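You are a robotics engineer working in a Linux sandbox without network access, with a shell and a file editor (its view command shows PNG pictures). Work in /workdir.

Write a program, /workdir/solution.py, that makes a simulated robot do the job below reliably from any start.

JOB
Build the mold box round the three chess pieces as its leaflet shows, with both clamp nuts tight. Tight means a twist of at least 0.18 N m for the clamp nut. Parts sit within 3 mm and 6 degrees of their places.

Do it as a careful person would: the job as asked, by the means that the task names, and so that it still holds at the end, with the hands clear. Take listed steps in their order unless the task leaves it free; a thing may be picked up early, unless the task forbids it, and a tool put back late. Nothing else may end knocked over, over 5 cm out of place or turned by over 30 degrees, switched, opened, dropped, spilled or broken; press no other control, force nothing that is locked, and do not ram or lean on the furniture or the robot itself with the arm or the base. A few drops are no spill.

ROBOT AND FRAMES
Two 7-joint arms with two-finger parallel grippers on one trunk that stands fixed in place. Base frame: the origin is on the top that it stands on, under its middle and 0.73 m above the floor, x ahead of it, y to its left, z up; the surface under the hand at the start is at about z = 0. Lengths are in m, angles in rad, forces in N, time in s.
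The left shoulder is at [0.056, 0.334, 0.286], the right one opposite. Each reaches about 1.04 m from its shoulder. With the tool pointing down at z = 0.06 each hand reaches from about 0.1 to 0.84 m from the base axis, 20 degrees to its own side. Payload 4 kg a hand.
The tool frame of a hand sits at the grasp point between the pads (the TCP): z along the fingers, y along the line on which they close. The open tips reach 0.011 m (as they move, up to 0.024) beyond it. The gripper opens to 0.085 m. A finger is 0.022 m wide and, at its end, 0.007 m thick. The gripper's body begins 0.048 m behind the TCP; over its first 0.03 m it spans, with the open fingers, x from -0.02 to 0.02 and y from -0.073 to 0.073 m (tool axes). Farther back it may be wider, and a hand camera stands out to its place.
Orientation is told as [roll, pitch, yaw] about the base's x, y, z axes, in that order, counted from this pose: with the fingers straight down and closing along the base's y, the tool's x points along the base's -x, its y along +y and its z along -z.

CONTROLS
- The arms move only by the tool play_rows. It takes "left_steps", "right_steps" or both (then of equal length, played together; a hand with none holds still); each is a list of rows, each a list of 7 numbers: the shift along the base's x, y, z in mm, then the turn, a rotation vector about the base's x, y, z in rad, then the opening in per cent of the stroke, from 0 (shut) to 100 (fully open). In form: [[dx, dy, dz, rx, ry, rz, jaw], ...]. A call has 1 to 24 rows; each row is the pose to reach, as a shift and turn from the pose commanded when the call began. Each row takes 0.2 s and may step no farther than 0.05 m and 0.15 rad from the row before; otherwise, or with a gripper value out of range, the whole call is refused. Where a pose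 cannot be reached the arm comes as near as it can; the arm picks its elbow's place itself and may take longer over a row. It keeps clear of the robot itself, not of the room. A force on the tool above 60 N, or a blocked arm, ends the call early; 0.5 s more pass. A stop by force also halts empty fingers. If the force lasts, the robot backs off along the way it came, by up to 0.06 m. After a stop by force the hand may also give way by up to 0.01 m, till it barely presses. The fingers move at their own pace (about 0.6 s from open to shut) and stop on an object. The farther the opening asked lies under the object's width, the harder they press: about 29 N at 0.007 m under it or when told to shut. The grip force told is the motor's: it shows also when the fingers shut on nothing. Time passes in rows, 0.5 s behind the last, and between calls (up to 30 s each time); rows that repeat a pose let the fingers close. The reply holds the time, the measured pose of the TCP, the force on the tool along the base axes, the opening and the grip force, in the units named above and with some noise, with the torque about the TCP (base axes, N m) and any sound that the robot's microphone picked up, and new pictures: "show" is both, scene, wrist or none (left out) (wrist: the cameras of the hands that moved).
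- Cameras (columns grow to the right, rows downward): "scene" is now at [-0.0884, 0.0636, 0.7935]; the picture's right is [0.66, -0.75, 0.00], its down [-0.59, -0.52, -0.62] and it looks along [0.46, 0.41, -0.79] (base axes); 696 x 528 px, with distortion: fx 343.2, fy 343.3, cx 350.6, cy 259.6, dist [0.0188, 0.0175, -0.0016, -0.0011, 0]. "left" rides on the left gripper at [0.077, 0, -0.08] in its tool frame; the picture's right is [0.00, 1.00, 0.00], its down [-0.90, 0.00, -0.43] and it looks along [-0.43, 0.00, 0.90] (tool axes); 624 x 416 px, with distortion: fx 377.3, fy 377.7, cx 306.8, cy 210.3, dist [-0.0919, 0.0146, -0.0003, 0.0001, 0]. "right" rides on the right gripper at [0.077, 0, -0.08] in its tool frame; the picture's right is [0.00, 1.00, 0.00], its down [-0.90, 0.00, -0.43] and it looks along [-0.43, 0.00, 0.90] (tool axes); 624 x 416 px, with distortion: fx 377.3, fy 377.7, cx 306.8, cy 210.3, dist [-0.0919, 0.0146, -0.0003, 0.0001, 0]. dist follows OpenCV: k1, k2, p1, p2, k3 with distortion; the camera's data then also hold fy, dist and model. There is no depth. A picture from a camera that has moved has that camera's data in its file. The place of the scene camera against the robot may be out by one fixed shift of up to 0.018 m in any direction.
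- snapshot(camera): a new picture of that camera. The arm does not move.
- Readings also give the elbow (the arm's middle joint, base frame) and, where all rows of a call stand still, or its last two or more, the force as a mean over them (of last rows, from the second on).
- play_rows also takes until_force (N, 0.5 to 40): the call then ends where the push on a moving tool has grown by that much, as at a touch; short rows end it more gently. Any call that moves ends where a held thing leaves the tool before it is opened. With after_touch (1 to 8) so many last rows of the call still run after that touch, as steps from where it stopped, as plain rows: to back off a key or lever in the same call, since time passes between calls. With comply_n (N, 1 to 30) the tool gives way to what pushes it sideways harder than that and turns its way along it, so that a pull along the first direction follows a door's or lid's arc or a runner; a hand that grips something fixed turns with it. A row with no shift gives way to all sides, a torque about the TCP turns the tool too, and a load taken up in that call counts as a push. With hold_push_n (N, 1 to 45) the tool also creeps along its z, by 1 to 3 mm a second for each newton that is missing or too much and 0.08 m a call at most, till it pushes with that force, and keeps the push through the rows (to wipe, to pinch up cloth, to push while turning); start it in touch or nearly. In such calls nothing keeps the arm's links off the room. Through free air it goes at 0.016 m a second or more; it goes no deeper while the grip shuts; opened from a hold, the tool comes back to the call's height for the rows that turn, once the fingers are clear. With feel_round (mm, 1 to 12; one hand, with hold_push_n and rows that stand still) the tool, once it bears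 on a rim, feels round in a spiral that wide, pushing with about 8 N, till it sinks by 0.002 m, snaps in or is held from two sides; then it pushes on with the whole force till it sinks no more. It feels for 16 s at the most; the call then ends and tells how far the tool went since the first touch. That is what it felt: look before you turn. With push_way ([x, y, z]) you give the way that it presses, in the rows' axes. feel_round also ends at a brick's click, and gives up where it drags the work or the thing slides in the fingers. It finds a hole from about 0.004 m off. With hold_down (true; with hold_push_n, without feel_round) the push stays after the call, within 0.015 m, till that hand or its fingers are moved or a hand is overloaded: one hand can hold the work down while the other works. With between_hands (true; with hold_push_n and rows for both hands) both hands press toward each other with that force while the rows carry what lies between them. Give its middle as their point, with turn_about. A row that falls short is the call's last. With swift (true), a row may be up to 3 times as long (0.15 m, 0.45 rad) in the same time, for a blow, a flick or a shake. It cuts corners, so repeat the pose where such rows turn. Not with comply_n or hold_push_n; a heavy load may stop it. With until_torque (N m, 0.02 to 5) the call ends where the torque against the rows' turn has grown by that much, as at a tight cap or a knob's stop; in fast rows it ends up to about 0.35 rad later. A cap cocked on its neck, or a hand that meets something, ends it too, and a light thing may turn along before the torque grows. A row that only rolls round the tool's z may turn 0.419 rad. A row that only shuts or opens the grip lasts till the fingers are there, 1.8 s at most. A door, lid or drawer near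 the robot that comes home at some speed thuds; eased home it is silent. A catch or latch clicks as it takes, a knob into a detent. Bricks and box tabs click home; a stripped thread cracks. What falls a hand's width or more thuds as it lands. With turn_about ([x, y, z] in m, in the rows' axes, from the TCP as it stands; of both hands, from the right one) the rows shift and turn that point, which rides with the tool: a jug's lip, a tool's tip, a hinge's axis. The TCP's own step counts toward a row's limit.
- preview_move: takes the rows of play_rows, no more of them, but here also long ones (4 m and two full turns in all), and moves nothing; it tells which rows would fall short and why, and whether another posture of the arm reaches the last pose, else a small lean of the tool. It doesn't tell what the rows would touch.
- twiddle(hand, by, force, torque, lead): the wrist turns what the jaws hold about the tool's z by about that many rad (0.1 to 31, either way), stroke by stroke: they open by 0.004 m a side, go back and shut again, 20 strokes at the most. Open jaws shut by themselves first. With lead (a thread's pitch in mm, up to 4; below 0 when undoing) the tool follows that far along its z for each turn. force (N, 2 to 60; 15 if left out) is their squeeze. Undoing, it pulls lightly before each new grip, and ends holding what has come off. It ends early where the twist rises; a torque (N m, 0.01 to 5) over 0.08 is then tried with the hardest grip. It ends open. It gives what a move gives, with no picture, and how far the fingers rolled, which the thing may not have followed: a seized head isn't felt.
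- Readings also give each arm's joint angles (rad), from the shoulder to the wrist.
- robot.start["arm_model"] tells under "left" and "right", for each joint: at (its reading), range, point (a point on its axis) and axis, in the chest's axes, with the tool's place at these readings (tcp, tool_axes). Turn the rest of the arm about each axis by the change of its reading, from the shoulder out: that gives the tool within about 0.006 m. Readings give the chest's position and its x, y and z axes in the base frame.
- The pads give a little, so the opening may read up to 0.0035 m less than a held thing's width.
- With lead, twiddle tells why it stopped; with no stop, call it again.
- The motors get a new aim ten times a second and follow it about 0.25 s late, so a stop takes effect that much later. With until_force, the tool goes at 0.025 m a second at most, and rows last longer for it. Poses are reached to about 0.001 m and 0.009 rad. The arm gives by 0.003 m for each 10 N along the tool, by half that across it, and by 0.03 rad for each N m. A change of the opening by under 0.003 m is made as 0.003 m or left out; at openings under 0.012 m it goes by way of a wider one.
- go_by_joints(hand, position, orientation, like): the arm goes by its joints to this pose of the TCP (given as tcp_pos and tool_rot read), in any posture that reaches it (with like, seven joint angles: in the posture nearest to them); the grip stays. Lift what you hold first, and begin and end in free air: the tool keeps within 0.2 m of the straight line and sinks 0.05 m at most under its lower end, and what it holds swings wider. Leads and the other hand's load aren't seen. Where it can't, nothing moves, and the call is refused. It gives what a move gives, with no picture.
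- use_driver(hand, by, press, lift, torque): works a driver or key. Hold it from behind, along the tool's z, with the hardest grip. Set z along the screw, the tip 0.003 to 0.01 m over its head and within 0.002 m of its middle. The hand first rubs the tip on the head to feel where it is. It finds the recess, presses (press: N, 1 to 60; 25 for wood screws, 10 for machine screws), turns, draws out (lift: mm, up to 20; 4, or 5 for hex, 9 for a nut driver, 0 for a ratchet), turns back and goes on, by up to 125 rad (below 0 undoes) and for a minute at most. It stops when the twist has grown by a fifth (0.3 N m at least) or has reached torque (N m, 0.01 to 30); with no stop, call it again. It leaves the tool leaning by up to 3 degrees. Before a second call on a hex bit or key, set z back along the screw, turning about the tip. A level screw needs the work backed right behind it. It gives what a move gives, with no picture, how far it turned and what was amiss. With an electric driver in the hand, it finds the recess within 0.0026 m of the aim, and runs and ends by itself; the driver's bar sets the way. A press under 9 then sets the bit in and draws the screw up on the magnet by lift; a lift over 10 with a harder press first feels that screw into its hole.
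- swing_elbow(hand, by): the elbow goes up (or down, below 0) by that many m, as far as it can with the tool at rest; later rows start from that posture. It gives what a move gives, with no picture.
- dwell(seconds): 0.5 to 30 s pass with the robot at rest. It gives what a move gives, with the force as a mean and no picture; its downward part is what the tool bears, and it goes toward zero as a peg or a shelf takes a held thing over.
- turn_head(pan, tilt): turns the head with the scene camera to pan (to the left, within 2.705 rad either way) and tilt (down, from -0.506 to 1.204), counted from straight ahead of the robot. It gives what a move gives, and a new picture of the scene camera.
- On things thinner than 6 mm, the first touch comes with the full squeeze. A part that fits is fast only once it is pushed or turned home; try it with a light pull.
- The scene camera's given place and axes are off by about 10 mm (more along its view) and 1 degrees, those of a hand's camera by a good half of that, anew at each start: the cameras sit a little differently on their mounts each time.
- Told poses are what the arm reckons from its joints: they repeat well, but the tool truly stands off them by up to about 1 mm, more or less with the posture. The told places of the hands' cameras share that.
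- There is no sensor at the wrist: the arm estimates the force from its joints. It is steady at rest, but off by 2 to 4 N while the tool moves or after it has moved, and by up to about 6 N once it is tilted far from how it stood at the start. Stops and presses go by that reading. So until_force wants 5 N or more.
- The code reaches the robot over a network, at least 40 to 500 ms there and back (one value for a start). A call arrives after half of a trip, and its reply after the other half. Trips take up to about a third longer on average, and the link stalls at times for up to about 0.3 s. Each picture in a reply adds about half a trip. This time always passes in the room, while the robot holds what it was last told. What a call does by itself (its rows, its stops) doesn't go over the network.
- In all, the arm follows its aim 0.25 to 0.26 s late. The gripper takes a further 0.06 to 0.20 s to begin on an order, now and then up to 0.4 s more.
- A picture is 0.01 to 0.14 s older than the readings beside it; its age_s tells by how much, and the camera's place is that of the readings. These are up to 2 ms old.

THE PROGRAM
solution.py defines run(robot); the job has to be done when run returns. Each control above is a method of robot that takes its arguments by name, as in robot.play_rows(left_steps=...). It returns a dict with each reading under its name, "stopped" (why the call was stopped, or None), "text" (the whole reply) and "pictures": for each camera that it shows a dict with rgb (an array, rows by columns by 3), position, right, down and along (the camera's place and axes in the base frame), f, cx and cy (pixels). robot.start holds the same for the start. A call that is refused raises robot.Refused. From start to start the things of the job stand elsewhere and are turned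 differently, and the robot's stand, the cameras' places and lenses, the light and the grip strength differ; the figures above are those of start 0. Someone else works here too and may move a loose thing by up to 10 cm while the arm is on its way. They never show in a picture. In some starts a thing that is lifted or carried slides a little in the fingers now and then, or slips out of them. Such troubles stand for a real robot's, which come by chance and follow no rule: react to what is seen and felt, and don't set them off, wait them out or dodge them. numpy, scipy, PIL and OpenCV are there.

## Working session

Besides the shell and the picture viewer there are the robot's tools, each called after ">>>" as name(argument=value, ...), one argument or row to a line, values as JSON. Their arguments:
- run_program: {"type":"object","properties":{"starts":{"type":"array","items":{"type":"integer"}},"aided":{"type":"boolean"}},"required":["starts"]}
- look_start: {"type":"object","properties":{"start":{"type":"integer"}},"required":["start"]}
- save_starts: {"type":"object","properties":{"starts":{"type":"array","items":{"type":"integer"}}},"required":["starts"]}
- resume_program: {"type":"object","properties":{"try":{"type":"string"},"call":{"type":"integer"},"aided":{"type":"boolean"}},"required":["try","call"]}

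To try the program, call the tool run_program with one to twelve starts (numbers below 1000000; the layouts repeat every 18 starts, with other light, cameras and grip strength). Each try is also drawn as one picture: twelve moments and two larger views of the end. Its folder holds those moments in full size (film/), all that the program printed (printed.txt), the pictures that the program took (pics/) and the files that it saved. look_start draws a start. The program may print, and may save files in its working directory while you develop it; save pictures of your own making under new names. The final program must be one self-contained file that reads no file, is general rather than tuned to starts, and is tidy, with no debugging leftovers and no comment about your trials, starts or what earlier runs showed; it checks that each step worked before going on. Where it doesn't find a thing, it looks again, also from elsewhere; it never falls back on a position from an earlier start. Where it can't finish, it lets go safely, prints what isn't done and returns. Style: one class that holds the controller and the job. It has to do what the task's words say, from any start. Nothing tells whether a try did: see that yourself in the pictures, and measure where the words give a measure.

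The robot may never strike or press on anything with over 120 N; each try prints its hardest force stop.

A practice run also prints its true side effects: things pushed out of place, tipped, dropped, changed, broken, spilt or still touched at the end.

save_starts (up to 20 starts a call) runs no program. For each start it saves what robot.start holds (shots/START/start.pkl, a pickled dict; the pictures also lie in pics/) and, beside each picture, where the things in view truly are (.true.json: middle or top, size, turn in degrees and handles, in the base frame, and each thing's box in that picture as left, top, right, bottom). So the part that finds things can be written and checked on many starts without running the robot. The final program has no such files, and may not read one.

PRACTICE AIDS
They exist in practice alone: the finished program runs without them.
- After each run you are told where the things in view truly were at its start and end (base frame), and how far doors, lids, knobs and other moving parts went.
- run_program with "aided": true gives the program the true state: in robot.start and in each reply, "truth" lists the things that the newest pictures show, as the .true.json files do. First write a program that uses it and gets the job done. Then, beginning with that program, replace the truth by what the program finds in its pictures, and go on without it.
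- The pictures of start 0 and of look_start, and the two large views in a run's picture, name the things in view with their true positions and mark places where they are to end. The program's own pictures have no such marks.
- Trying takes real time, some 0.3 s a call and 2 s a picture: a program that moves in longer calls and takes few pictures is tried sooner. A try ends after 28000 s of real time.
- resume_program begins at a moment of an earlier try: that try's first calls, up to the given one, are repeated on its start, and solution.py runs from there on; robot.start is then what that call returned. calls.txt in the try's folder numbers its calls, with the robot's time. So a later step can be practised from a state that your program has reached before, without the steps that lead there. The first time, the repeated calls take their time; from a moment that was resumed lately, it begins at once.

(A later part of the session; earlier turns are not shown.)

```bash
cd /workdir; sed -n 421,806p src/50_class.py
```

```text
                    return view
        raise RuntimeError("the mold base was not found")

    def sits(self, seat, view):
        """Whether a picture shows a seat's part in place, or None where too little of it is in sight."""
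        part, others = seat.part, self.bodies(seat.part)
        if "wall" in seat.kind:
            return shows_wall(view, part, others)
        result = fit([view], KINDS[seat.kind].face, part.pose, doubt_of(1.5, 0.5, 0.5, 1.5), others, (6, 3, 2.5))
        if result.count < 40:
            return None
        return result.support > 0.45 and apart(result.pose, part.pose) < 0.0025

    # ---- Planning ----

    def hover_over(self, pose, kind, grasp):
        """The tool's pose over a grasp, high enough for the part to clear everything."""
        return shifted(pose @ grasp, UP * (FLIGHT - min(lowest(pose @ grasp, gripper_boxes(kind.width)),
                                                        carry(pose, kind.mesh.points)[:, 2].min())))

    def handling(self, hand, kind, pose, grasp, cloud):
        """The strain of holding a part at a pose in this grasp, and of the way up from there."""
        opening = kind.width + kind.room
        if (pose @ grasp)[2, 2] > -0.5 or lowest(pose @ grasp, gripper_boxes(kind.width)) < 0.001:
            return np.inf
        low = self.strain(hand, pose @ grasp, opening, cloud)
        return low if low == np.inf else max(low, self.strain(hand, self.hover_over(pose, kind, grasp), opening, cloud))

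    def plan(self, parts, targets):
        """The easiest way to take one of the parts to one of the targets (seat, pose), or None."""
        kind, best = KINDS[parts[0].kind], SimpleNamespace(cost=np.inf)
        for size, hand, sign in product(LEANS, self.mounts, (1, -1)):
            if 2 * size >= best.cost or (size == 0 and sign < 0):
                continue
            grasps, cloud = list(grasps_of(kind, sign * size)), self.cloud(hand, parts)
            picks = []
            for part in parts:
                around = self.cloud(hand, [part])
                for k, (_, off, grasp) in enumerate(grasps):
                    cost = self.handling(hand, kind, part.pose, grasp, around) + 2 * size + 8 * off
                    if cost < np.inf:
                        cost += self.effort(hand, part.pose @ grasp) + part.failed.count((hand, sign * size, k))
                        picks.append((cost, part, k))
            places = {}
            for cost, part, k in sorted(picks, key=lambda pick: pick[0])[:6]:
                for (number, (seat, pose)), way in product(enumerate(targets), range(kind.turns)):
                    if cost >= best.cost or (seat and seat.kind == "nut" and size):
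                        break
                    turned_pose = pose @ flat_pose(0, 0, 0, 2 * np.pi * way / kind.turns)
                    key = number, k // kind.spins, (k + way * kind.spins // kind.turns) % kind.spins
                    if key not in places:
                        places[key] = self.handling(hand, kind, turned_pose, grasps[k][2], cloud)
                    if cost + places[key] < best.cost:
                        postures = [upright_posture(self.arms[hand], at @ grasps[k][2]) for at in (part.pose, turned_pose)]
                        total = cost + places[key] + 0.04 * np.abs(postures[0] - postures[1]).max()
                        if total < best.cost:
                            best = SimpleNamespace(cost=total, hand=hand, part=part, grasp=grasps[k][2], seat=seat,
                                                   name=(hand, sign * size, k), target=turned_pose)
        return best if best.cost < np.inf else None

    def plan_for(self, parts, seats):
        """A plan to take a part to a seat, or else to a spot on the table from where that can be done."""
        targets = [(seat, self.base.pose @ seat.pose) for seat in seats]
        plan = self.plan(parts, targets)
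        for spot in self.free_spots(parts) if plan is None else ():
            stops = [thing_of(parts[0].kind, flat_pose(*spot, 0, yaw)) for yaw in (0, np.pi / 4, np.pi / 2, np.pi)]
            stops = [stop for stop in stops[:4 if parts[0].kind == "post" else 1] if self.plan([stop], targets)]
            plan = stops and self.plan(parts, [(None, stop.pose) for stop in stops])
            if plan:
                break
        return plan

    def free_spots(self, without):
        """Places where small parts stood and that are clear now, the easiest to reach first."""
        cloud = self.cloud("left", without)[:, :2]
        spots = [spot for spot in self.spots if np.linalg.norm(cloud - spot, axis=1).min() > 0.035]
        return sorted(spots, key=lambda spot: min(abs(np.linalg.norm(spot - arm.shoulder[:2]) - 0.45)
                                                  for arm in self.arms.values()))

    # ---- Handling ----

    def measure(self, part, view):
        """Brings a part's pose up to date from close by; tells whether it is sure."""
        if "wall" in part.kind:
            rack = min(self.known("rack"), key=lambda rack: apart(rack.pose, part.pose))
            result = fit([view], *body_of(rack), doubt_of(2, 0.4, 0.1, 0.5), self.bodies(rack))
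            part.sure = result.support > 0.5
            if part.sure:
                shift = flat_pose(*result.pose[:2, 3], 0, yaw_of(result.pose)) @ inverse(rack.pose)
                for thing in [rack] + self.loose("long wall") + self.loose("short wall"):
                    thing.pose = shift @ thing.pose
        elif part.kind == "frame":
            result = fit([view], *body_of(part), doubt_of(4, 2, 3, 3), self.bodies(part), axes=part.pose)
            part.sure = result.support > 0.6
            if part.sure:
                part.pose = result.pose
            else:
                self.forget(part)
        self.notice(view)
        return part.sure and any(thing is part for thing in self.things)

    def approach(self, seats):
        """Hovers over a part for one of the seats and returns the plan for it, once a close look bears it out."""
        name, centre = seats[0].kind, self.base.pose[:3, 3]
        plan = None
        for _ in range(8):
            if not self.loose(name):
                self.seek(name, centre)
            plan = plan or self.plan_for(self.loose(name), seats)
            if not plan:
                for part in self.loose(name):
                    self.forget(part)
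                raise RuntimeError(f"there is no way to take the {name}")
            part, kind, hand = plan.part, KINDS[name], plan.hand
            self.jaws[hand] = kind.width + kind.room
            self.travel(hand, self.hover_over(part.pose, kind, plan.grasp))
            centre, tried, plan = part.pose[:3, 3], plan.name, None
            if self.measure(part, self.look(hand)) and part.kind == name:
                plan = self.plan_for([part], seats)
                step = plan and step_between(self.tool(hand), self.hover_over(part.pose, kind, plan.grasp))
                if plan and plan.hand == hand and np.linalg.norm(step[:3]) < 0.02 and np.linalg.norm(step[3:]) < 0.3:
                    return plan
            else:
                part.failed.append(tried)
        raise RuntimeError(f"the {name} could not be made out")

    def check_load(self, hand):
        if self.load and self.width(hand) < KINDS[self.load.kind].width - 0.0042:
            name, self.load = self.load.kind, None
            raise RuntimeError(f"the {name} slipped out of the fingers")

    def reach_round(self, hand, part, grasp):
        """Lets the open fingers down round a part."""
        goal = part.pose @ grasp
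        self.descend(hand, goal)
        if np.linalg.norm(self.tool(hand)[:3, 3] - goal[:3, 3]) > 0.0035:
            raise RuntimeError(f"the fingers did not get round the {part.kind}")

    def pick(self, plan):
        hand, part, kind = plan.hand, plan.part, KINDS[plan.part.kind]
        goal, seen = part.pose @ plan.grasp, part.pose
        top = carry(part.pose, kind.mesh.points)[:, 2].max()
        part.failed.append(plan.name)
        self.move(hand, self.hover_over(part.pose, kind, plan.grasp))
        self.descend(hand, shifted(goal, UP * (top + 0.012 - lowest(goal, gripper_boxes(kind.width)))), 0.01)
        if not shows_part(self.look(hand), part, self.bodies(part)):
            part.sure = False
            raise RuntimeError(f"the {part.kind} is not where it was")
        self.reach_round(hand, part, plan.grasp)
        self.set_jaws(hand, 0)
        if not -0.0042 < self.width(hand) - kind.width < 0.002:
            raise RuntimeError(f"the fingers did not close on the {part.kind}")
        self.forget(part)
        part.failed.pop()
        self.load, part.home = part, seen
        part.grip = part.taken = inverse(self.tool(hand)) @ part.pose
        if part.kind == "frame":
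            self.things.append(thing_of("rest", flat_pose(*seen[:2, 3], 0, yaw_of(seen))))
        elif seen[2, 3] < 0.001:
            self.spots.append(seen[:2, 3])
        self.rise(hand)
        self.check_load(hand)

    def feel_grip(self, hand, view):
        """Brings the load's pose in the fingers up to date; it is taken to have slid only where that is plain."""
        part, tool = self.load, self.tool(hand)
        face, others = KINDS[part.kind].face, self.bodies(part)
        result = fit([view], face, tool @ part.taken, np.array([1.5, 0.8, 0.4, 2, 3, 2]) / 1000, others, axes=tool)
        if result.support < 0.6:
            slid = fit([view], face, tool @ part.taken, np.array([4, 1, 5, 4, 80, 4]) / 1000, others,
                       (20, 12, 6, 3, 2.5), axes=tool)
            if slid.support > max(0.6, result.support + 0.2):
                result, part.taken = slid, inverse(tool) @ slid.pose
        if result.support > 0.5:
            part.grip = inverse(tool) @ result.pose
        return result

    def insert(self, plan):
        """Carries the load to its seat and lets it down into it."""
        hand, part, seat = plan.hand, self.load, plan.seat
        way = inverse(self.base.pose) @ plan.target

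        def goal(height):
            return shifted(self.base.pose @ way, UP * height) @ inverse(part.grip)

        def seated():
            self.check_load(hand)
            return (self.tool(hand) @ part.grip)[2, 3] - seat.pose[2, 3] - seat.stop < min(0.005, (seat.depth - seat.stop) / 2)

        high = max(FLIGHT - seat.pose[2, 3], seat.depth + 0.015)
        self.travel(hand, goal(high))
        for _ in range(3):
            for height in (seat.depth + 0.012, seat.depth + 0.004):
                view = self.look(hand)
                if not self.track_base(view):
                    self.watch_base([])
                    self.travel(hand, goal(high))
                    view = self.look(hand)
                    self.track_base(view)
                self.feel_grip(hand, view)
                self.move(hand, goal(height), 0.012)
                self.check_load(hand)
            self.descend(hand, goal(seat.stop - 0.0015), 0.003)
            if not seated():
                self.play(hand, [self.tool(hand)] * 2, hold_push_n=TOUCH, feel_round=3, push_way=[0, 0, -1])
                self.descend(hand, shifted(self.tool(hand), UP * (goal(seat.stop - 0.0015) - self.tool(hand))[2, 3]), 0.003)
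            if seated():
                return
            self.move(hand, shifted(self.tool(hand), UP * (goal(high) - self.tool(hand))[2, 3]), 0.012)
        raise RuntimeError(f"the {part.kind} did not go into its seat")

    def release(self, hand):
        part, kind = self.load, KINDS[self.load.kind]
        part.pose, self.load = self.tool(hand) @ part.grip, None
        self.things.append(part)
        self.set_jaws(hand, kind.width + kind.room * 0.7)

    def set_down(self, hand, pose):
        """Puts the load down at a pose off the base, or right below if the hand finds no way there."""
        part = self.load
        try:
            self.travel(hand, self.hover_over(pose, KINDS[part.kind], inverse(part.grip)))
            self.feel_grip(hand, self.look(hand))
        except RuntimeError:
            if not self.load:
                raise
            pose = shifted(self.tool(hand) @ part.grip, -UP * self.lowest_point(hand, self.tool(hand)))
        goal = pose @ inverse(part.grip)
        self.descend(hand, shifted(goal, UP * 0.02), 0.01)
        self.descend(hand, shifted(goal, UP * -0.0015), 0.003)
        self.check_load(hand)
        self.release(hand)
        part.pose, part.sure, part.seen_from = pose, False, np.inf
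        self.rise(hand)

    def let_go(self):
        """Frees the working hand; a part that is still in it goes back to where it was taken from."""
        hand = self.active
        if self.load:
            self.set_down(hand, self.load.home)
        elif hand:
            if self.jaws[hand] == 0:
                self.set_jaws(hand, self.width(hand) + 0.014)
            self.rise(hand)

    # ---- The clamp nuts ----

    def twiddle(self, hand, turns, torque):
        """Turns the nut between the fingers; returns how far, in turns, and whether it got to the torque."""
        reply = self.call("twiddle", hand=hand, by=2 * np.pi * turns, force=20, torque=torque, lead=PITCH)
        self.jaws[hand] = self.width(hand)
        if reply["stopped"] and "twist" not in reply["stopped"]:
            raise RuntimeError(f"the nut could not be turned: {reply['stopped']}")
        return abs(reply["fingers rolled"]) / (2 * np.pi), bool(reply["stopped"])

    def roll(self, hand, angle, **options):
        tool, count = self.tool(hand), int(abs(angle) / 0.3) + 1
        self.play(hand, [tool @ flat_pose(0, 0, 0, angle * (k + 1) / count) for k in range(count)], **options)

    def start_nut(self, hand):
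        """Lets the held nut take the thread and runs it down till it stands just clear of the frame."""
        self.roll(hand, 0.5 * np.sign(self.joints(hand)[6] or 1), hold_push_n=6)
        self.release(hand)
        self.twiddle(hand, 4.75, SNUG)

    def take_nut(self, seat):
        """Brings open fingers round a nut on its stud; returns the hand."""
        kind = KINDS["nut"]
        plan = self.plan([seat.part], [(seat, seat.part.pose)])
        if not plan:
            raise RuntimeError("there is no way to the nut")
        self.jaws[plan.hand] = kind.width + 0.012
        for _ in range(3):
            self.travel(plan.hand, self.hover_over(seat.part.pose, kind, plan.grasp))
            if self.track_base(self.look(plan.hand)):
                self.move(plan.hand, shifted(seat.part.pose @ plan.grasp, UP * 0.016))
                self.reach_round(plan.hand, seat.part, plan.grasp)
                return plan.hand
            self.watch_base([])
        raise RuntimeError("the mold box could not be made out over the nut")

    def screw_down(self, hand, torque):
        """Turns the nut between the fingers till it takes a torque; returns the turns that this took."""
        total = 0
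        for _ in range(4):
            turns, stopped = self.twiddle(hand, 2, torque)
            total += turns
            if stopped:
                return total
        raise RuntimeError("the nut does not get tight")

    def clamp(self):
        """Tightens the nuts in turn; a single one would lever the frame up over the nearer wall."""
        first, second = sorted(self.steps[-1], key=lambda seat: -apart(seat.part.pose, self.tool(self.active)))
        hand = self.take_nut(second)
        self.screw_down(hand, SNUG)
        self.twiddle(hand, -0.4, SNUG)
        self.let_go()
        for visit, seat in enumerate([first, second] * 3):
            turns = self.screw_down(self.take_nut(seat), TIGHT)
            self.let_go()
            if visit >= 2 and turns < 0.15:
                self.tight = True
                return
        raise RuntimeError("the nuts do not stay tight")

    # ---- The steps ----

    def fill(self, seats):
        """Brings a part to one of the seats, which are all of one kind, or one stop nearer to them."""
        plan = self.approach(seats)
        hand, part, seat = plan.hand, plan.part, plan.seat
        self.pick(plan)
        if seat is None:
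            self.set_down(hand, plan.target)
            return
        self.insert(plan)
        if part.kind == "nut":
            self.start_nut(hand)
        else:
            self.release(hand)
        seat.part, part.pose = part, self.base.pose @ seat.pose
        self.rise(hand)
        view = self.look(hand)
        if not (self.track_base(view) and self.sits(seat, view)):
            self.inspect()

    def inspect(self):
        """Looks at the parts on the base; a seat whose part is plainly not in it is free again."""
        doubtful = [seat for seat in self.seats if seat.part]
        misses = {id(seat): 0 for seat in doubtful}
        yaws = []
        for _ in range(3):
            view = self.watch_base(yaws)
            for seat in list(doubtful):
                verdict = self.sits(seat, view)
                misses[id(seat)] += verdict is False
                if verdict:
                    doubtful = [other for other in doubtful if other is not seat]
            if not any(misses[id(seat)] for seat in doubtful):
                return
        for seat in doubtful:
            if misses[id(seat)] >= 2:
                print(f"a {seat.kind} is not in its seat")
                self.forget(seat.part)
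                seat.part = None

    def advance(self):
        """Does the next thing that the job needs; tells whether there was one."""
        free = [seat for seat in self.seats if seat.part is None]
        if not self.mounts:
            self.get_bearings()
            self.survey()
        elif free:
            self.fill([seat for seat in free if seat.kind == free[0].kind])
        elif not self.tight:
            self.clamp()
            self.inspect()
        else:
            return False
        return True

    def run(self):
        for setback in range(SETBACKS):
            try:
                self.let_go()
                if setback and self.mounts:
                    self.inspect()
                while self.advance():
                    pass
                break
            except RuntimeError as trouble:
                print(trouble)
        try:
            self.let_go()
            if self.active:
                self.park(self.active)
        except RuntimeError as trouble:
            print(trouble)
        undone = [f"a {seat.kind} is not in place" for seat in self.seats if seat.part is None]
        undone += [] if self.tight else ["the clamp nuts are not tight"]
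        print("Not done: " + "; ".join(undone) if undone else "The mold box is built and clamped.")


def run(robot):
    MoldBoxBuilder(robot).run()
```

```bash
cd /workdir; cat dev/fall.py dev/t16.py dev/hook.py dev/keep.py dev/lib.py dev/drops.py dev/t11.py; ls runs
```

```text
def stray_mask(view, colour, bodies):
    """Where a picture has a colour that the bodies don't account for."""
    wood = grown(silhouette(view, [body for body in bodies if body[0].colours[0] == WOOD]), 3)
    alike = [body for body in bodies if BLENDS[colour, body[0].colours[0]] and body[0].colours[0] != WOOD]
    mask = colour_mask(view, colour) & ~grown(silhouette(view, alike + view.fingers), 3)
    return mask & ~(wood & (view.hsv[..., 0] < 39.5) & BLENDS[colour, WOOD])


def fit_into_patches(views, kind, spots, others, random):
    """Poses, best first, that put a part within its colour in all the pictures; each is sought from one spot."""
    fields = [np.minimum(cv2.distanceTransform((~stray_mask(view, kind.colour, others)).astype("u1"), cv2.DIST_L2, 3), 60)
              for view in views]
    points = kind.cloud[random.choice(len(kind.cloud), 90)] - kind.middle
    points = np.vstack([points, kind.mesh.points[random.choice(len(kind.mesh.points), 30)] - kind.middle])

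    def cost(middles, rotations):
        placed = middles[:, None] + points @ rotations.as_matrix().transpose(0, 2, 1)
        return (sum(np.log1p(sample(field - 3, project(view, placed)) / 3 + 1) for view, field in zip(views, fields))
                + np.maximum(-placed[..., 2], 0) * 1000).mean(1)

    middles, rotations = np.array(spots), Rotation.random(len(spots), random)
    costs = cost(middles, rotations)
    for spread in np.geomspace(1, 0.03, 240):
        steps = random.normal(size=(len(spots), 6)) * spread * (random.random((len(spots), 6)) < 0.5)
        trial = middles + 0.02 * steps[:, :3], Rotation.from_rotvec(0.6 * steps[:, 3:]) * rotations
        new = cost(*trial)
        better = new < costs
        if better.any():
            middles[better], rotations[better], costs[better] = trial[0][better], trial[1][better], new[better]
    return [pose_of(middles[k], rotations[k].as_matrix()) @ pose_of(-kind.middle) for k in np.argsort(costs)], np.sort(costs)


def unevenness(view, mesh, pose, others):
    """How unevenly each flat face of a body is lit in a picture; it is least where the faces truly lie."""
    rows, columns = np.nonzero(~grown(~(silhouette(view, [(mesh, pose)]) & view.valid), 1))
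    own = front_faces(view, [(mesh, pose)])[0]
    if len(rows) < 100:
        return 0.0
    hit = first_hit(view, front_faces(view, [(mesh, pose)] + others + view.fingers)[0], np.c_[columns, rows])[0]
    mine = (hit >= 0) & (hit < len(own))
    planes = np.unique(np.linalg.solve(own, np.ones((len(own), 3, 1)))[..., 0].round(1), axis=0, return_inverse=True)[1]
    faces, light = planes.ravel()[hit[mine]], np.log(np.maximum(view.rgb[rows, columns].sum(1)[mine], 1))
    means = np.bincount(faces, light) / np.maximum(np.bincount(faces), 1)
    return np.abs(light - means[faces]).sum() / max(mine.sum(), 1)
from t11 import *
exec(open('fall.py').read())
def cases(starts=(7,8,10,11,12,13,14),names=None):
    for st in starts:
        L=load_looks(f'014_start{st}'); fallen=[]
        for d in drops(f'014_start{st}'):
            ls=[s for s in L if d['first']<=s['n']<=d['last']]
            t=d['truth']; clutter=[e['name'] for e in fallen if np.linalg.norm(np.array(e['truth']['centre'])-t['centre'])<0.07 and BLENDS[KINDS[d['name']].colour,KINDS[e['name']].colour]]
            fallen.append(d)
            if len(ls)<4 or t['centre'][2]>0.1 or (names and d['name'] not in names): continue
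            J=job_at(ls[-1],st); J.load=None
            yield st,d,[view_at(s) for s in ls],J,clutter,ls
if __name__=='__main__':
  for st,d,views,J,clutter,ls in cases(names=sys.argv[1:]):
    t=d['truth']; kind=KINDS[d['name']]; rng=np.random.default_rng(0); t0=time.time()
    px=project(views[0],np.array(t['centre']))
    spots=[on_level(views[0],px,z)+rng.normal(size=3)*0.005 for z in rng.uniform(0,0.07,64)]
    poses,costs=fit_into_patches(views,kind,spots,J.bodies(),rng); t1=time.time()
    p=poses[0]; r=fit(views[1:],kind.mesh,p,doubt_of(4,4,8,8),J.bodies(),(8,4,2.5),pose_of(carry(p,kind.middle)))
    print(st,d['name'],'clutter'*bool(clutter),costs[[0,3,10,30]].round(2),np.round(1000*(carry(p,kind.middle)-t['centre']),0),'->',np.round(1000*(carry(r.pose,kind.middle)-t['centre']),1),'tilt',round(np.degrees(tilt_of(r.pose))),t['tilt'],'sup',round(r.support,2),round(r.miss,2),r.count,round(t1-t0,1),round(time.time()-t1,1))


# ======== DEV HOOK (not part of the final program) ========
import time as _time, traceback as _tb, pickle as _pickle
np.set_printoptions(precision=3, suppress=True, linewidth=200)
_NAMES = {"base": "mold base", "rook": "resin rook", "bishop": "resin bishop", "pawn": "resin pawn", "post": "corner post",
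          "frame": "top frame", "nut": "clamp nut", "long wall": "long wall", "short wall": "short wall", "leaflet": "leaflet"}
def _show(pose):
    return f'{np.round(pose[:3,3]*1000,1)} {np.round(np.degrees(Rotation.from_matrix(pose[:3,:3]).as_euler("xyz")),1)}'
_S = SimpleNamespace(job=None, n=0, truth={}, view=0, cpu=_time.process_time(), drawn=0, wall=_time.time())
def _log(*a):
    print(f'[{_S.n:3d} t{_S.job.readings["t"]:.0f} c{_time.process_time()-_S.cpu:.0f} w{_time.time()-_S.wall:.0f}]', *a, flush=True)
class _Robot:
    def __init__(s, r): s.r = r; s.start = r.start; s.Refused = r.Refused; s.note(r.start)
    def note(s, reply):
        if reply.get("truth"): _S.truth = reply["truth"]
    def __getattr__(s, name):
        def f(**k):
            _S.n += 1
            reply = getattr(s.r, name)(**k); s.note(reply)
            if name == "play_rows" and "feel_round" in k: _log("   feel", reply["text"][-200:].replace("\n", " | "))
            if reply.get("sound") or "sound" in reply.get("text", "") or "heard" in reply.get("text", ""): _log("   SOUND", reply.get("sound"), reply["text"][-160:].replace("\n", " | "))
            if reply.get("stopped"):
                h = k.get("hand") or ("left" if "left_steps" in k else "right")
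                _log("   stopped", name, reply["stopped"], reply.get(h + "_tcp_pos"), reply.get(h + "_ft_force"), reply.get(h + "_gripper_width"))
            return reply
        return f
def _err(thing, pose=None):
    pose = thing.pose if pose is None else pose
    if thing.kind not in _NAMES: return ""
    m = carry(pose, KINDS[thing.kind].middle)
    ts = [t for t in _S.truth if t["name"] == _NAMES.get(thing.kind)]
    if thing.kind == "leaflet": m = carry(pose, (0, 0.0965, 0.1325))
    if not ts: return ""
    t = min(ts, key=lambda t: np.linalg.norm(m - t["centre"]))
    return f'err {np.round((m - t["centre"]) * 1000, 1)} yaw {(np.degrees(yaw_of(pose)) - t["yaw"] + 180) % 360 - 180:.0f} tilt {t["tilt"]}'
def _draw(view, bodies, name, others=()):
    im = cv2.resize(np.clip(view.rgb[..., ::-1], 0, 255).astype("u1"), None, fx=1.5, fy=1.5, interpolation=cv2.INTER_CUBIC)
    for k, (m, p) in enumerate(bodies):
        for q in outline(view, m, p, list(others) + bodies[:k] + bodies[k+1:]).pixels:
            cv2.circle(im, tuple(np.round((q + 0.5) * 1.5 - 0.5).astype(int)), 1, (0, 0, 255), -1)
    cv2.imwrite(f"d{_S.n:03d}_{name}.jpg", im)
def _wrap(name, after):
    old = getattr(MoldBoxBuilder, name)
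    def new(self, *a, **k):
        t = _time.process_time(); r = old(self, *a, **k); _S.cpu += _time.process_time() - _time.process_time()
        after(self, r, *a, **k); return r
    setattr(MoldBoxBuilder, name, new)
def _things(self, *a, **k):
    for t in self.things: _log("  ", t.kind, _show(t.pose), t.sure, _err(t))
_wrap("get_bearings", lambda s, r: (_log("mounts", {h: _show(m) for h, m in s.mounts.items()}), _things(s)))
_wrap("survey", _things)
_wrap("find_base", lambda s, r, v: _log("find_base", v.camera, _show(r.pose), round(r.support, 2), r.count, round(r.miss, 2)))
_wrap("unwind", lambda s, r, h, g: _log("unwind", h, s.joints(h)))
_wrap("travel", lambda s, r, h, g: _log("travel", h, np.round(g[:3, 3], 3), np.round(tool_angles(g), 2), "J", np.round(s.joints(h), 2)))
_wrap("plan", lambda s, r, parts, t: _log("plan", parts[0].kind, r and (round(r.cost, 2), r.name, np.round(r.part.pose[:2, 3], 3), r.seat and r.seat.pose[:2, 3])))
_wrap("measure", lambda s, r, p, v: (_log("measure", p.kind, r, _show(p.pose), _err(p)), _draw(v, [body_of(p)], "measure", s.bodies(p))))
_wrap("pick", lambda s, r, p: _log("picked", p.part.kind, "width", s.width(p.hand), "grip", _show(p.part.grip)))
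_wrap("feel_grip", lambda s, r, h, v: (_log("  grip", _show(s.load.grip), round(r.support, 2), r.count, round(r.miss, 2), "w", s.width(h), _err(s.load, r.pose)),
      _draw(v, [(KINDS[s.load.kind].face, r.pose)], "grip", s.bodies(s.load))))
_wrap("fit_base", lambda s, r, *a: s.mounts and _log("  base", _show(r.pose), round(r.support, 2), r.count, round(r.miss, 2), _err(s.base, r.pose)))
_wrap("insert", lambda s, r, p: _log("inserted", p.part.kind, r, s.readings[p.hand + "_ft_force"]))
_wrap("fill", lambda s, r, seats: _log("filled", [(t["name"], np.round(1000 * carry(inverse(s.base.pose), t["centre"]), 1), t["tilt"], t["foot_top_z"]) for t in _S.truth if t["name"] == _NAMES[seats[0].kind]]))
def _tr(self, *names):
    return [(t["name"][-5:], np.round(1000 * carry(inverse(self.base.pose), t["centre"]), 1), t["yaw"], t["tilt"]) for t in _S.truth if t["name"] in names]
_wrap("sits", lambda s, r, seat, v: r or (_log("  sits", seat.kind, seat.pose[:2, 3], r), r is False and _draw(v, [(KINDS[seat.kind].face, seat.part.pose)], "sits_" + seat.kind[:4], s.bodies(seat.part))))
_wrap("inspect", lambda s, r: _log("inspected"))
_wrap("twiddle", lambda s, r, h, turns, torque: (_log("twiddle", h, turns, torque, r, s.readings.get("strokes"), _show(s.tool(h))), _AID and (s.call("snapshot", camera=h), _log("     ", _tr(s, "clamp nut", "top frame", "mold base")))))
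_wrap("set_down", lambda s, r, h, p: _log("set down", _show(p)))
_wrap("seek", lambda s, r, k, c: _log("sought", k))
_wrap("scan", lambda s, r, t, *a: _log("scan", t))
def _dump(self, *a):
    state = {k: v for k, v in vars(self).items() if k not in ("robot", "overview", "album")}
    state["readings"] = {k: v for k, v in state["readings"].items() if k not in ("pictures", "truth")}
    _pickle.dump(state, open(f"state_{_S.n:03d}.pkl", "wb"))
_wrap("advance", _dump)
_oldshows = shows_part
def shows_part(view, part, others):
    before = part.pose; r = _oldshows(view, part, others)
    _log("  shows", part.kind, r, np.round(1000 * (part.pose - before)[:3, 3], 1), _err(part))
    if not r: _draw(view, [body_of(part)], "shows", others)
    return r
_AID = False
_RESUME = None
_look = MoldBoxBuilder.look
def _looked(self, camera, picture=None):
    view = _look(self, camera, picture)
    state = dict(n=_S.n, camera=camera, pose=view.pose, told=view.told, cast=np.median(self.casts[camera], axis=0), things=[dict(vars(t)) for t in self.things],
                 load=self.load and dict(vars(self.load)), tool=camera in HANDS and self.tool(camera), width=camera in HANDS and self.width(camera), truth=_S.truth)
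    with open("looks.pkl", "ab") as f: _pickle.dump(state, f)
    return view
MoldBoxBuilder.look = _looked
def run(robot):
    global _AID
    print("wall", _time.strftime("%H:%M:%S"))
    _AID = bool(robot.start.get("truth"))
    if _RESUME:
        import base64, zlib
        _S.job = MoldBoxBuilder.__new__(MoldBoxBuilder)
        vars(_S.job).update(_pickle.loads(zlib.decompress(base64.b64decode(_RESUME[1]))), robot=_Robot(robot), overview=[], album=[])
        _S.job.readings.update(robot.start); _S.n = _RESUME[0]
        if "_after_resume" in globals(): _after_resume(_S.job)
    else:
        _S.job = MoldBoxBuilder(_Robot(robot))
    try: _S.job.run()
    except Exception: _tb.print_exc(file=__import__("sys").stdout)
    _log("end")

def _run(self):
    for hand in HANDS:
        self.move(hand, shifted(self.tool(hand), UP * (HIGH - self.tool(hand)[2, 3])))
    self.park("left")
    self.travel("right", pose_of((0.26, 0.25, 0.16), tool_rotation(-1.57)))
    first = True
    for yaw in (-1.57, 0.0, 1.57):
      for x, y in ((0.24, 0.327), (0.2, 0.327), (0.184, 0.327), (0.17, 0.327), (0.15, 0.327), (0.056, 0.2), (0.056, 0.22), (0.16, 0.0), (0.14, 0), (0.12, 0), (0.1, 0)):
        poses = [pose_of((x, y, z), tool_rotation(yaw)) for z in (0.14, 0.08, 0.03)]
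        rows = [[*map(float, step_between(self.tool("right"), p) * [1000, 1000, 1000, 1, 1, 1]), 50.0] for p in poses]
        r = self.robot.preview_move(right_steps=rows)
        if first: print({k: v for k, v in r.items() if k != "text"}); first = False
        print(yaw, x, y, r["text"][:330].replace("\n", " | "))
MoldBoxBuilder.run = _run
import glob,json,pickle,sys,time
sys.path.insert(0,'/workdir/dev')
exec(''.join(open(f).read() for f in sorted(glob.glob('/workdir/src/*.py'))))
from sheet import sheet
np.set_printoptions(precision=4,suppress=True,linewidth=200)
def load_pic(path):
    p=json.load(open(path[:-4]+'.json')); p['rgb']=cv2.imread(path)[...,::-1].copy(); return p
def draw(view,bodies,others=(),scale=2,crop=False,size=400):
    os_=[outline(view,m,p,list(others)) for m,p in bodies]
    px=np.vstack([o.pixels for o in os_]+[np.zeros((0,2))])
    im=np.clip(view.rgb[...,::-1],0,255).astype('u1')
    if crop and len(px):
        c=(px.max(0)+px.min(0))/2; s=max(40,np.ptp(px,axis=0).max()*0.6); scale=size/2/s
        im=cv2.warpAffine(im,np.array([[scale,0,size/2-c[0]*scale],[0,scale,size/2-c[1]*scale]]),(size,size),flags=cv2.INTER_CUBIC); px=(px-c)*scale+size/2
    else:
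        im=cv2.resize(im,None,fx=scale,fy=scale,interpolation=cv2.INTER_CUBIC); px=(px+0.5)*scale-0.5
    for p in px: cv2.circle(im,tuple(np.round(p).astype(int)),1 if scale>1.3 else 0,(0,0,255),-1)
    return im
def show(pose): return f'{np.round(pose[:3,3]*1000,1)} {np.round(np.degrees(Rotation.from_matrix(pose[:3,:3]).as_euler("xyz")),1)}'
def load_view(path):
    p=load_pic(path); return view_of(p,colour_cast(p['rgb']))
def load_looks(run):
    """views with the job's state at each look of a run"""
    run=glob.glob(f'/workdir/runs/{run}*')[0]
    out=[]; f=open(f'{run}/looks.pkl','rb')
    pics={p[:-5]+'.png':json.load(open(p))['position'] for p in sorted(glob.glob(f'{run}/pics/*.json')) if 'true' not in p}
    used=set()
    while True:
        try: s=pickle.load(f)
        except EOFError: break
        c=[p for p,q in pics.items() if np.abs(np.array(q)-s['told'][:3,3]).max()<1e-6 and s['camera'] in p.split('/')[-1]]
        s['file']=([p for p in c if p not in used and '/000_' not in p] or c)[0]; used.add(s['file']); out.append(s)
    return out
def view_at(s):
    v=view_of(load_pic(s['file']),s['cast']); v.pose=s['pose']; v.camera=s['camera']
    assert np.abs(v.told-s['told']).max()<1e-3
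    if s['camera'] in HANDS: v.fingers=[(finger_mesh(s['width']),s['tool'])]
    return v
def job_at(s,start=7):
    J=MoldBoxBuilder(SimpleNamespace(start=pickle.load(open(f'/workdir/shots/{start%18}/start.pkl','rb'))))
    J.things=[SimpleNamespace(**t) for t in s['things']]; J.base=(J.known('base')+[None])[0]
    if s['camera'] in HANDS:
        h=s['camera']; J.active=h; J.load=s['load'] and SimpleNamespace(**s['load'])
        J.readings[h+'_tcp_pos']=s['tool'][:3,3]; J.readings[h+'_tool_rot']=tool_angles(s['tool']); J.readings[h+'_gripper_width']=s['width']
    return J

def _run(self):
    rng = np.random.default_rng(int(1e4 * abs(self.readings["right_moment"][0] + self.readings["left_tcp_pos"][1] + self.readings["left_ft_force"][1])))
    self.get_bearings(); self.survey()
    names = ["short wall", "long wall", "post", "rook", "bishop", "pawn", "nut", "long wall", "short wall", "post"]
    for name in names:
        try:
            if not self.loose(name): continue
            seats = [s for s in self.seats if s.kind == name]
            plan = self.plan(self.loose(name), [(s, self.base.pose @ s.pose) for s in seats])
            if not plan: continue
            hand, part, kind = plan.hand, plan.part, KINDS[name]
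            self.jaws[hand] = kind.width + kind.room
            self.travel(hand, self.hover_over(part.pose, kind, plan.grasp))
            if not self.measure(part, self.look(hand)) or part.kind != name: continue
            try:
                self.pick(plan)
                path = self.find_route(hand, self.hover_over(plan.target, kind, plan.grasp))
                rows = paced(path, 0.03, True); k = int(max(1, len(rows) * rng.choice([0.05, 0.15, 0.3, 0.5, 0.8])))
                steps = [step_between(self.tool(hand), p) * [1000, 1000, 1000, 1, 1, 1] for p in rows[:min(k + 3, 24)]]
                self.call("play_rows", **{hand + "_steps": [[*map(float, s), 0.0 if i < k - 1 else 60.0] for i, s in enumerate(steps)]})
            except RuntimeError as t:
                print(t)
                if "slipped" not in str(t): self.let_go(); continue
            self.load = None; self.jaws[hand] = STROKE
            at = self.tool(hand)[:3, 3] * [1, 1, 0]
            _log("DROP", name, at)
            self.look_at(at, 0.38)
            ts = [t for t in _S.truth if t["name"] == _NAMES[name] and all(np.linalg.norm(middle_of(o) - t["centre"]) > 0.006 for o in self.known(name)) and t["centre"] not in _S.drops]
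            _log("   fallen", [(t["centre"], t["yaw"], t["tilt"], t["foot_top_z"]) for t in ts])
            if not ts: continue
            t = min(ts, key=lambda t: np.linalg.norm(t["centre"] - at)); _S.drops.append(t["centre"])
            yaws, first = [], _S.n
            for k in range(3):
                v = self.look_at(np.array(t["centre"]), 0.2, avoid=yaws, aslant=0.6)
                if v is not None: yaws.append(tool_angles(self.tool(v.camera))[2])
            _pickle.dump(dict(name=name, truth=t, first=first, last=_S.n, at=at), open("drops.pkl", "ab"))
        except RuntimeError as t:
            print(t)
_S.drops = []
MoldBoxBuilder.run = _run
from lib import *
import pickle
def drops(run):
    d=glob.glob(f'/workdir/runs/{run}*')[0]; out=[]
    try: f=open(d+'/drops.pkl','rb')
    except: return out
    while True:
        try: out.append(pickle.load(f))
        except EOFError: return out
if __name__=='__main__':
  for st in (7,8,10,11,12,13,14):
    L=load_looks(f'014_start{st}')
    for d in drops(f'014_start{st}'):
        ls=[s['n'] for s in L if d['first']<=s['n']<=d['last']]
        t=d['truth']
        print(st,d['name'],t['centre'],'yaw',t['yaw'],'tilt',t['tilt'],t['foot_top_z'],ls, 'dist',round(float(np.hypot(*(np.array(t['centre'])-d['at'])[:2])),3))
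  print(t)
002_start1
003_start7
004_start7
005_start7
006_start7
007_start7
008_start7
009_start7
010_start7
011_start7
012_start0
012_start6
013_start1
013_start15
013_start2
013_start3
013_start4
013_start5
014_start10
014_start11
014_start12
014_start13
014_start14
014_start7
014_start8
014_start9
015_start5
```

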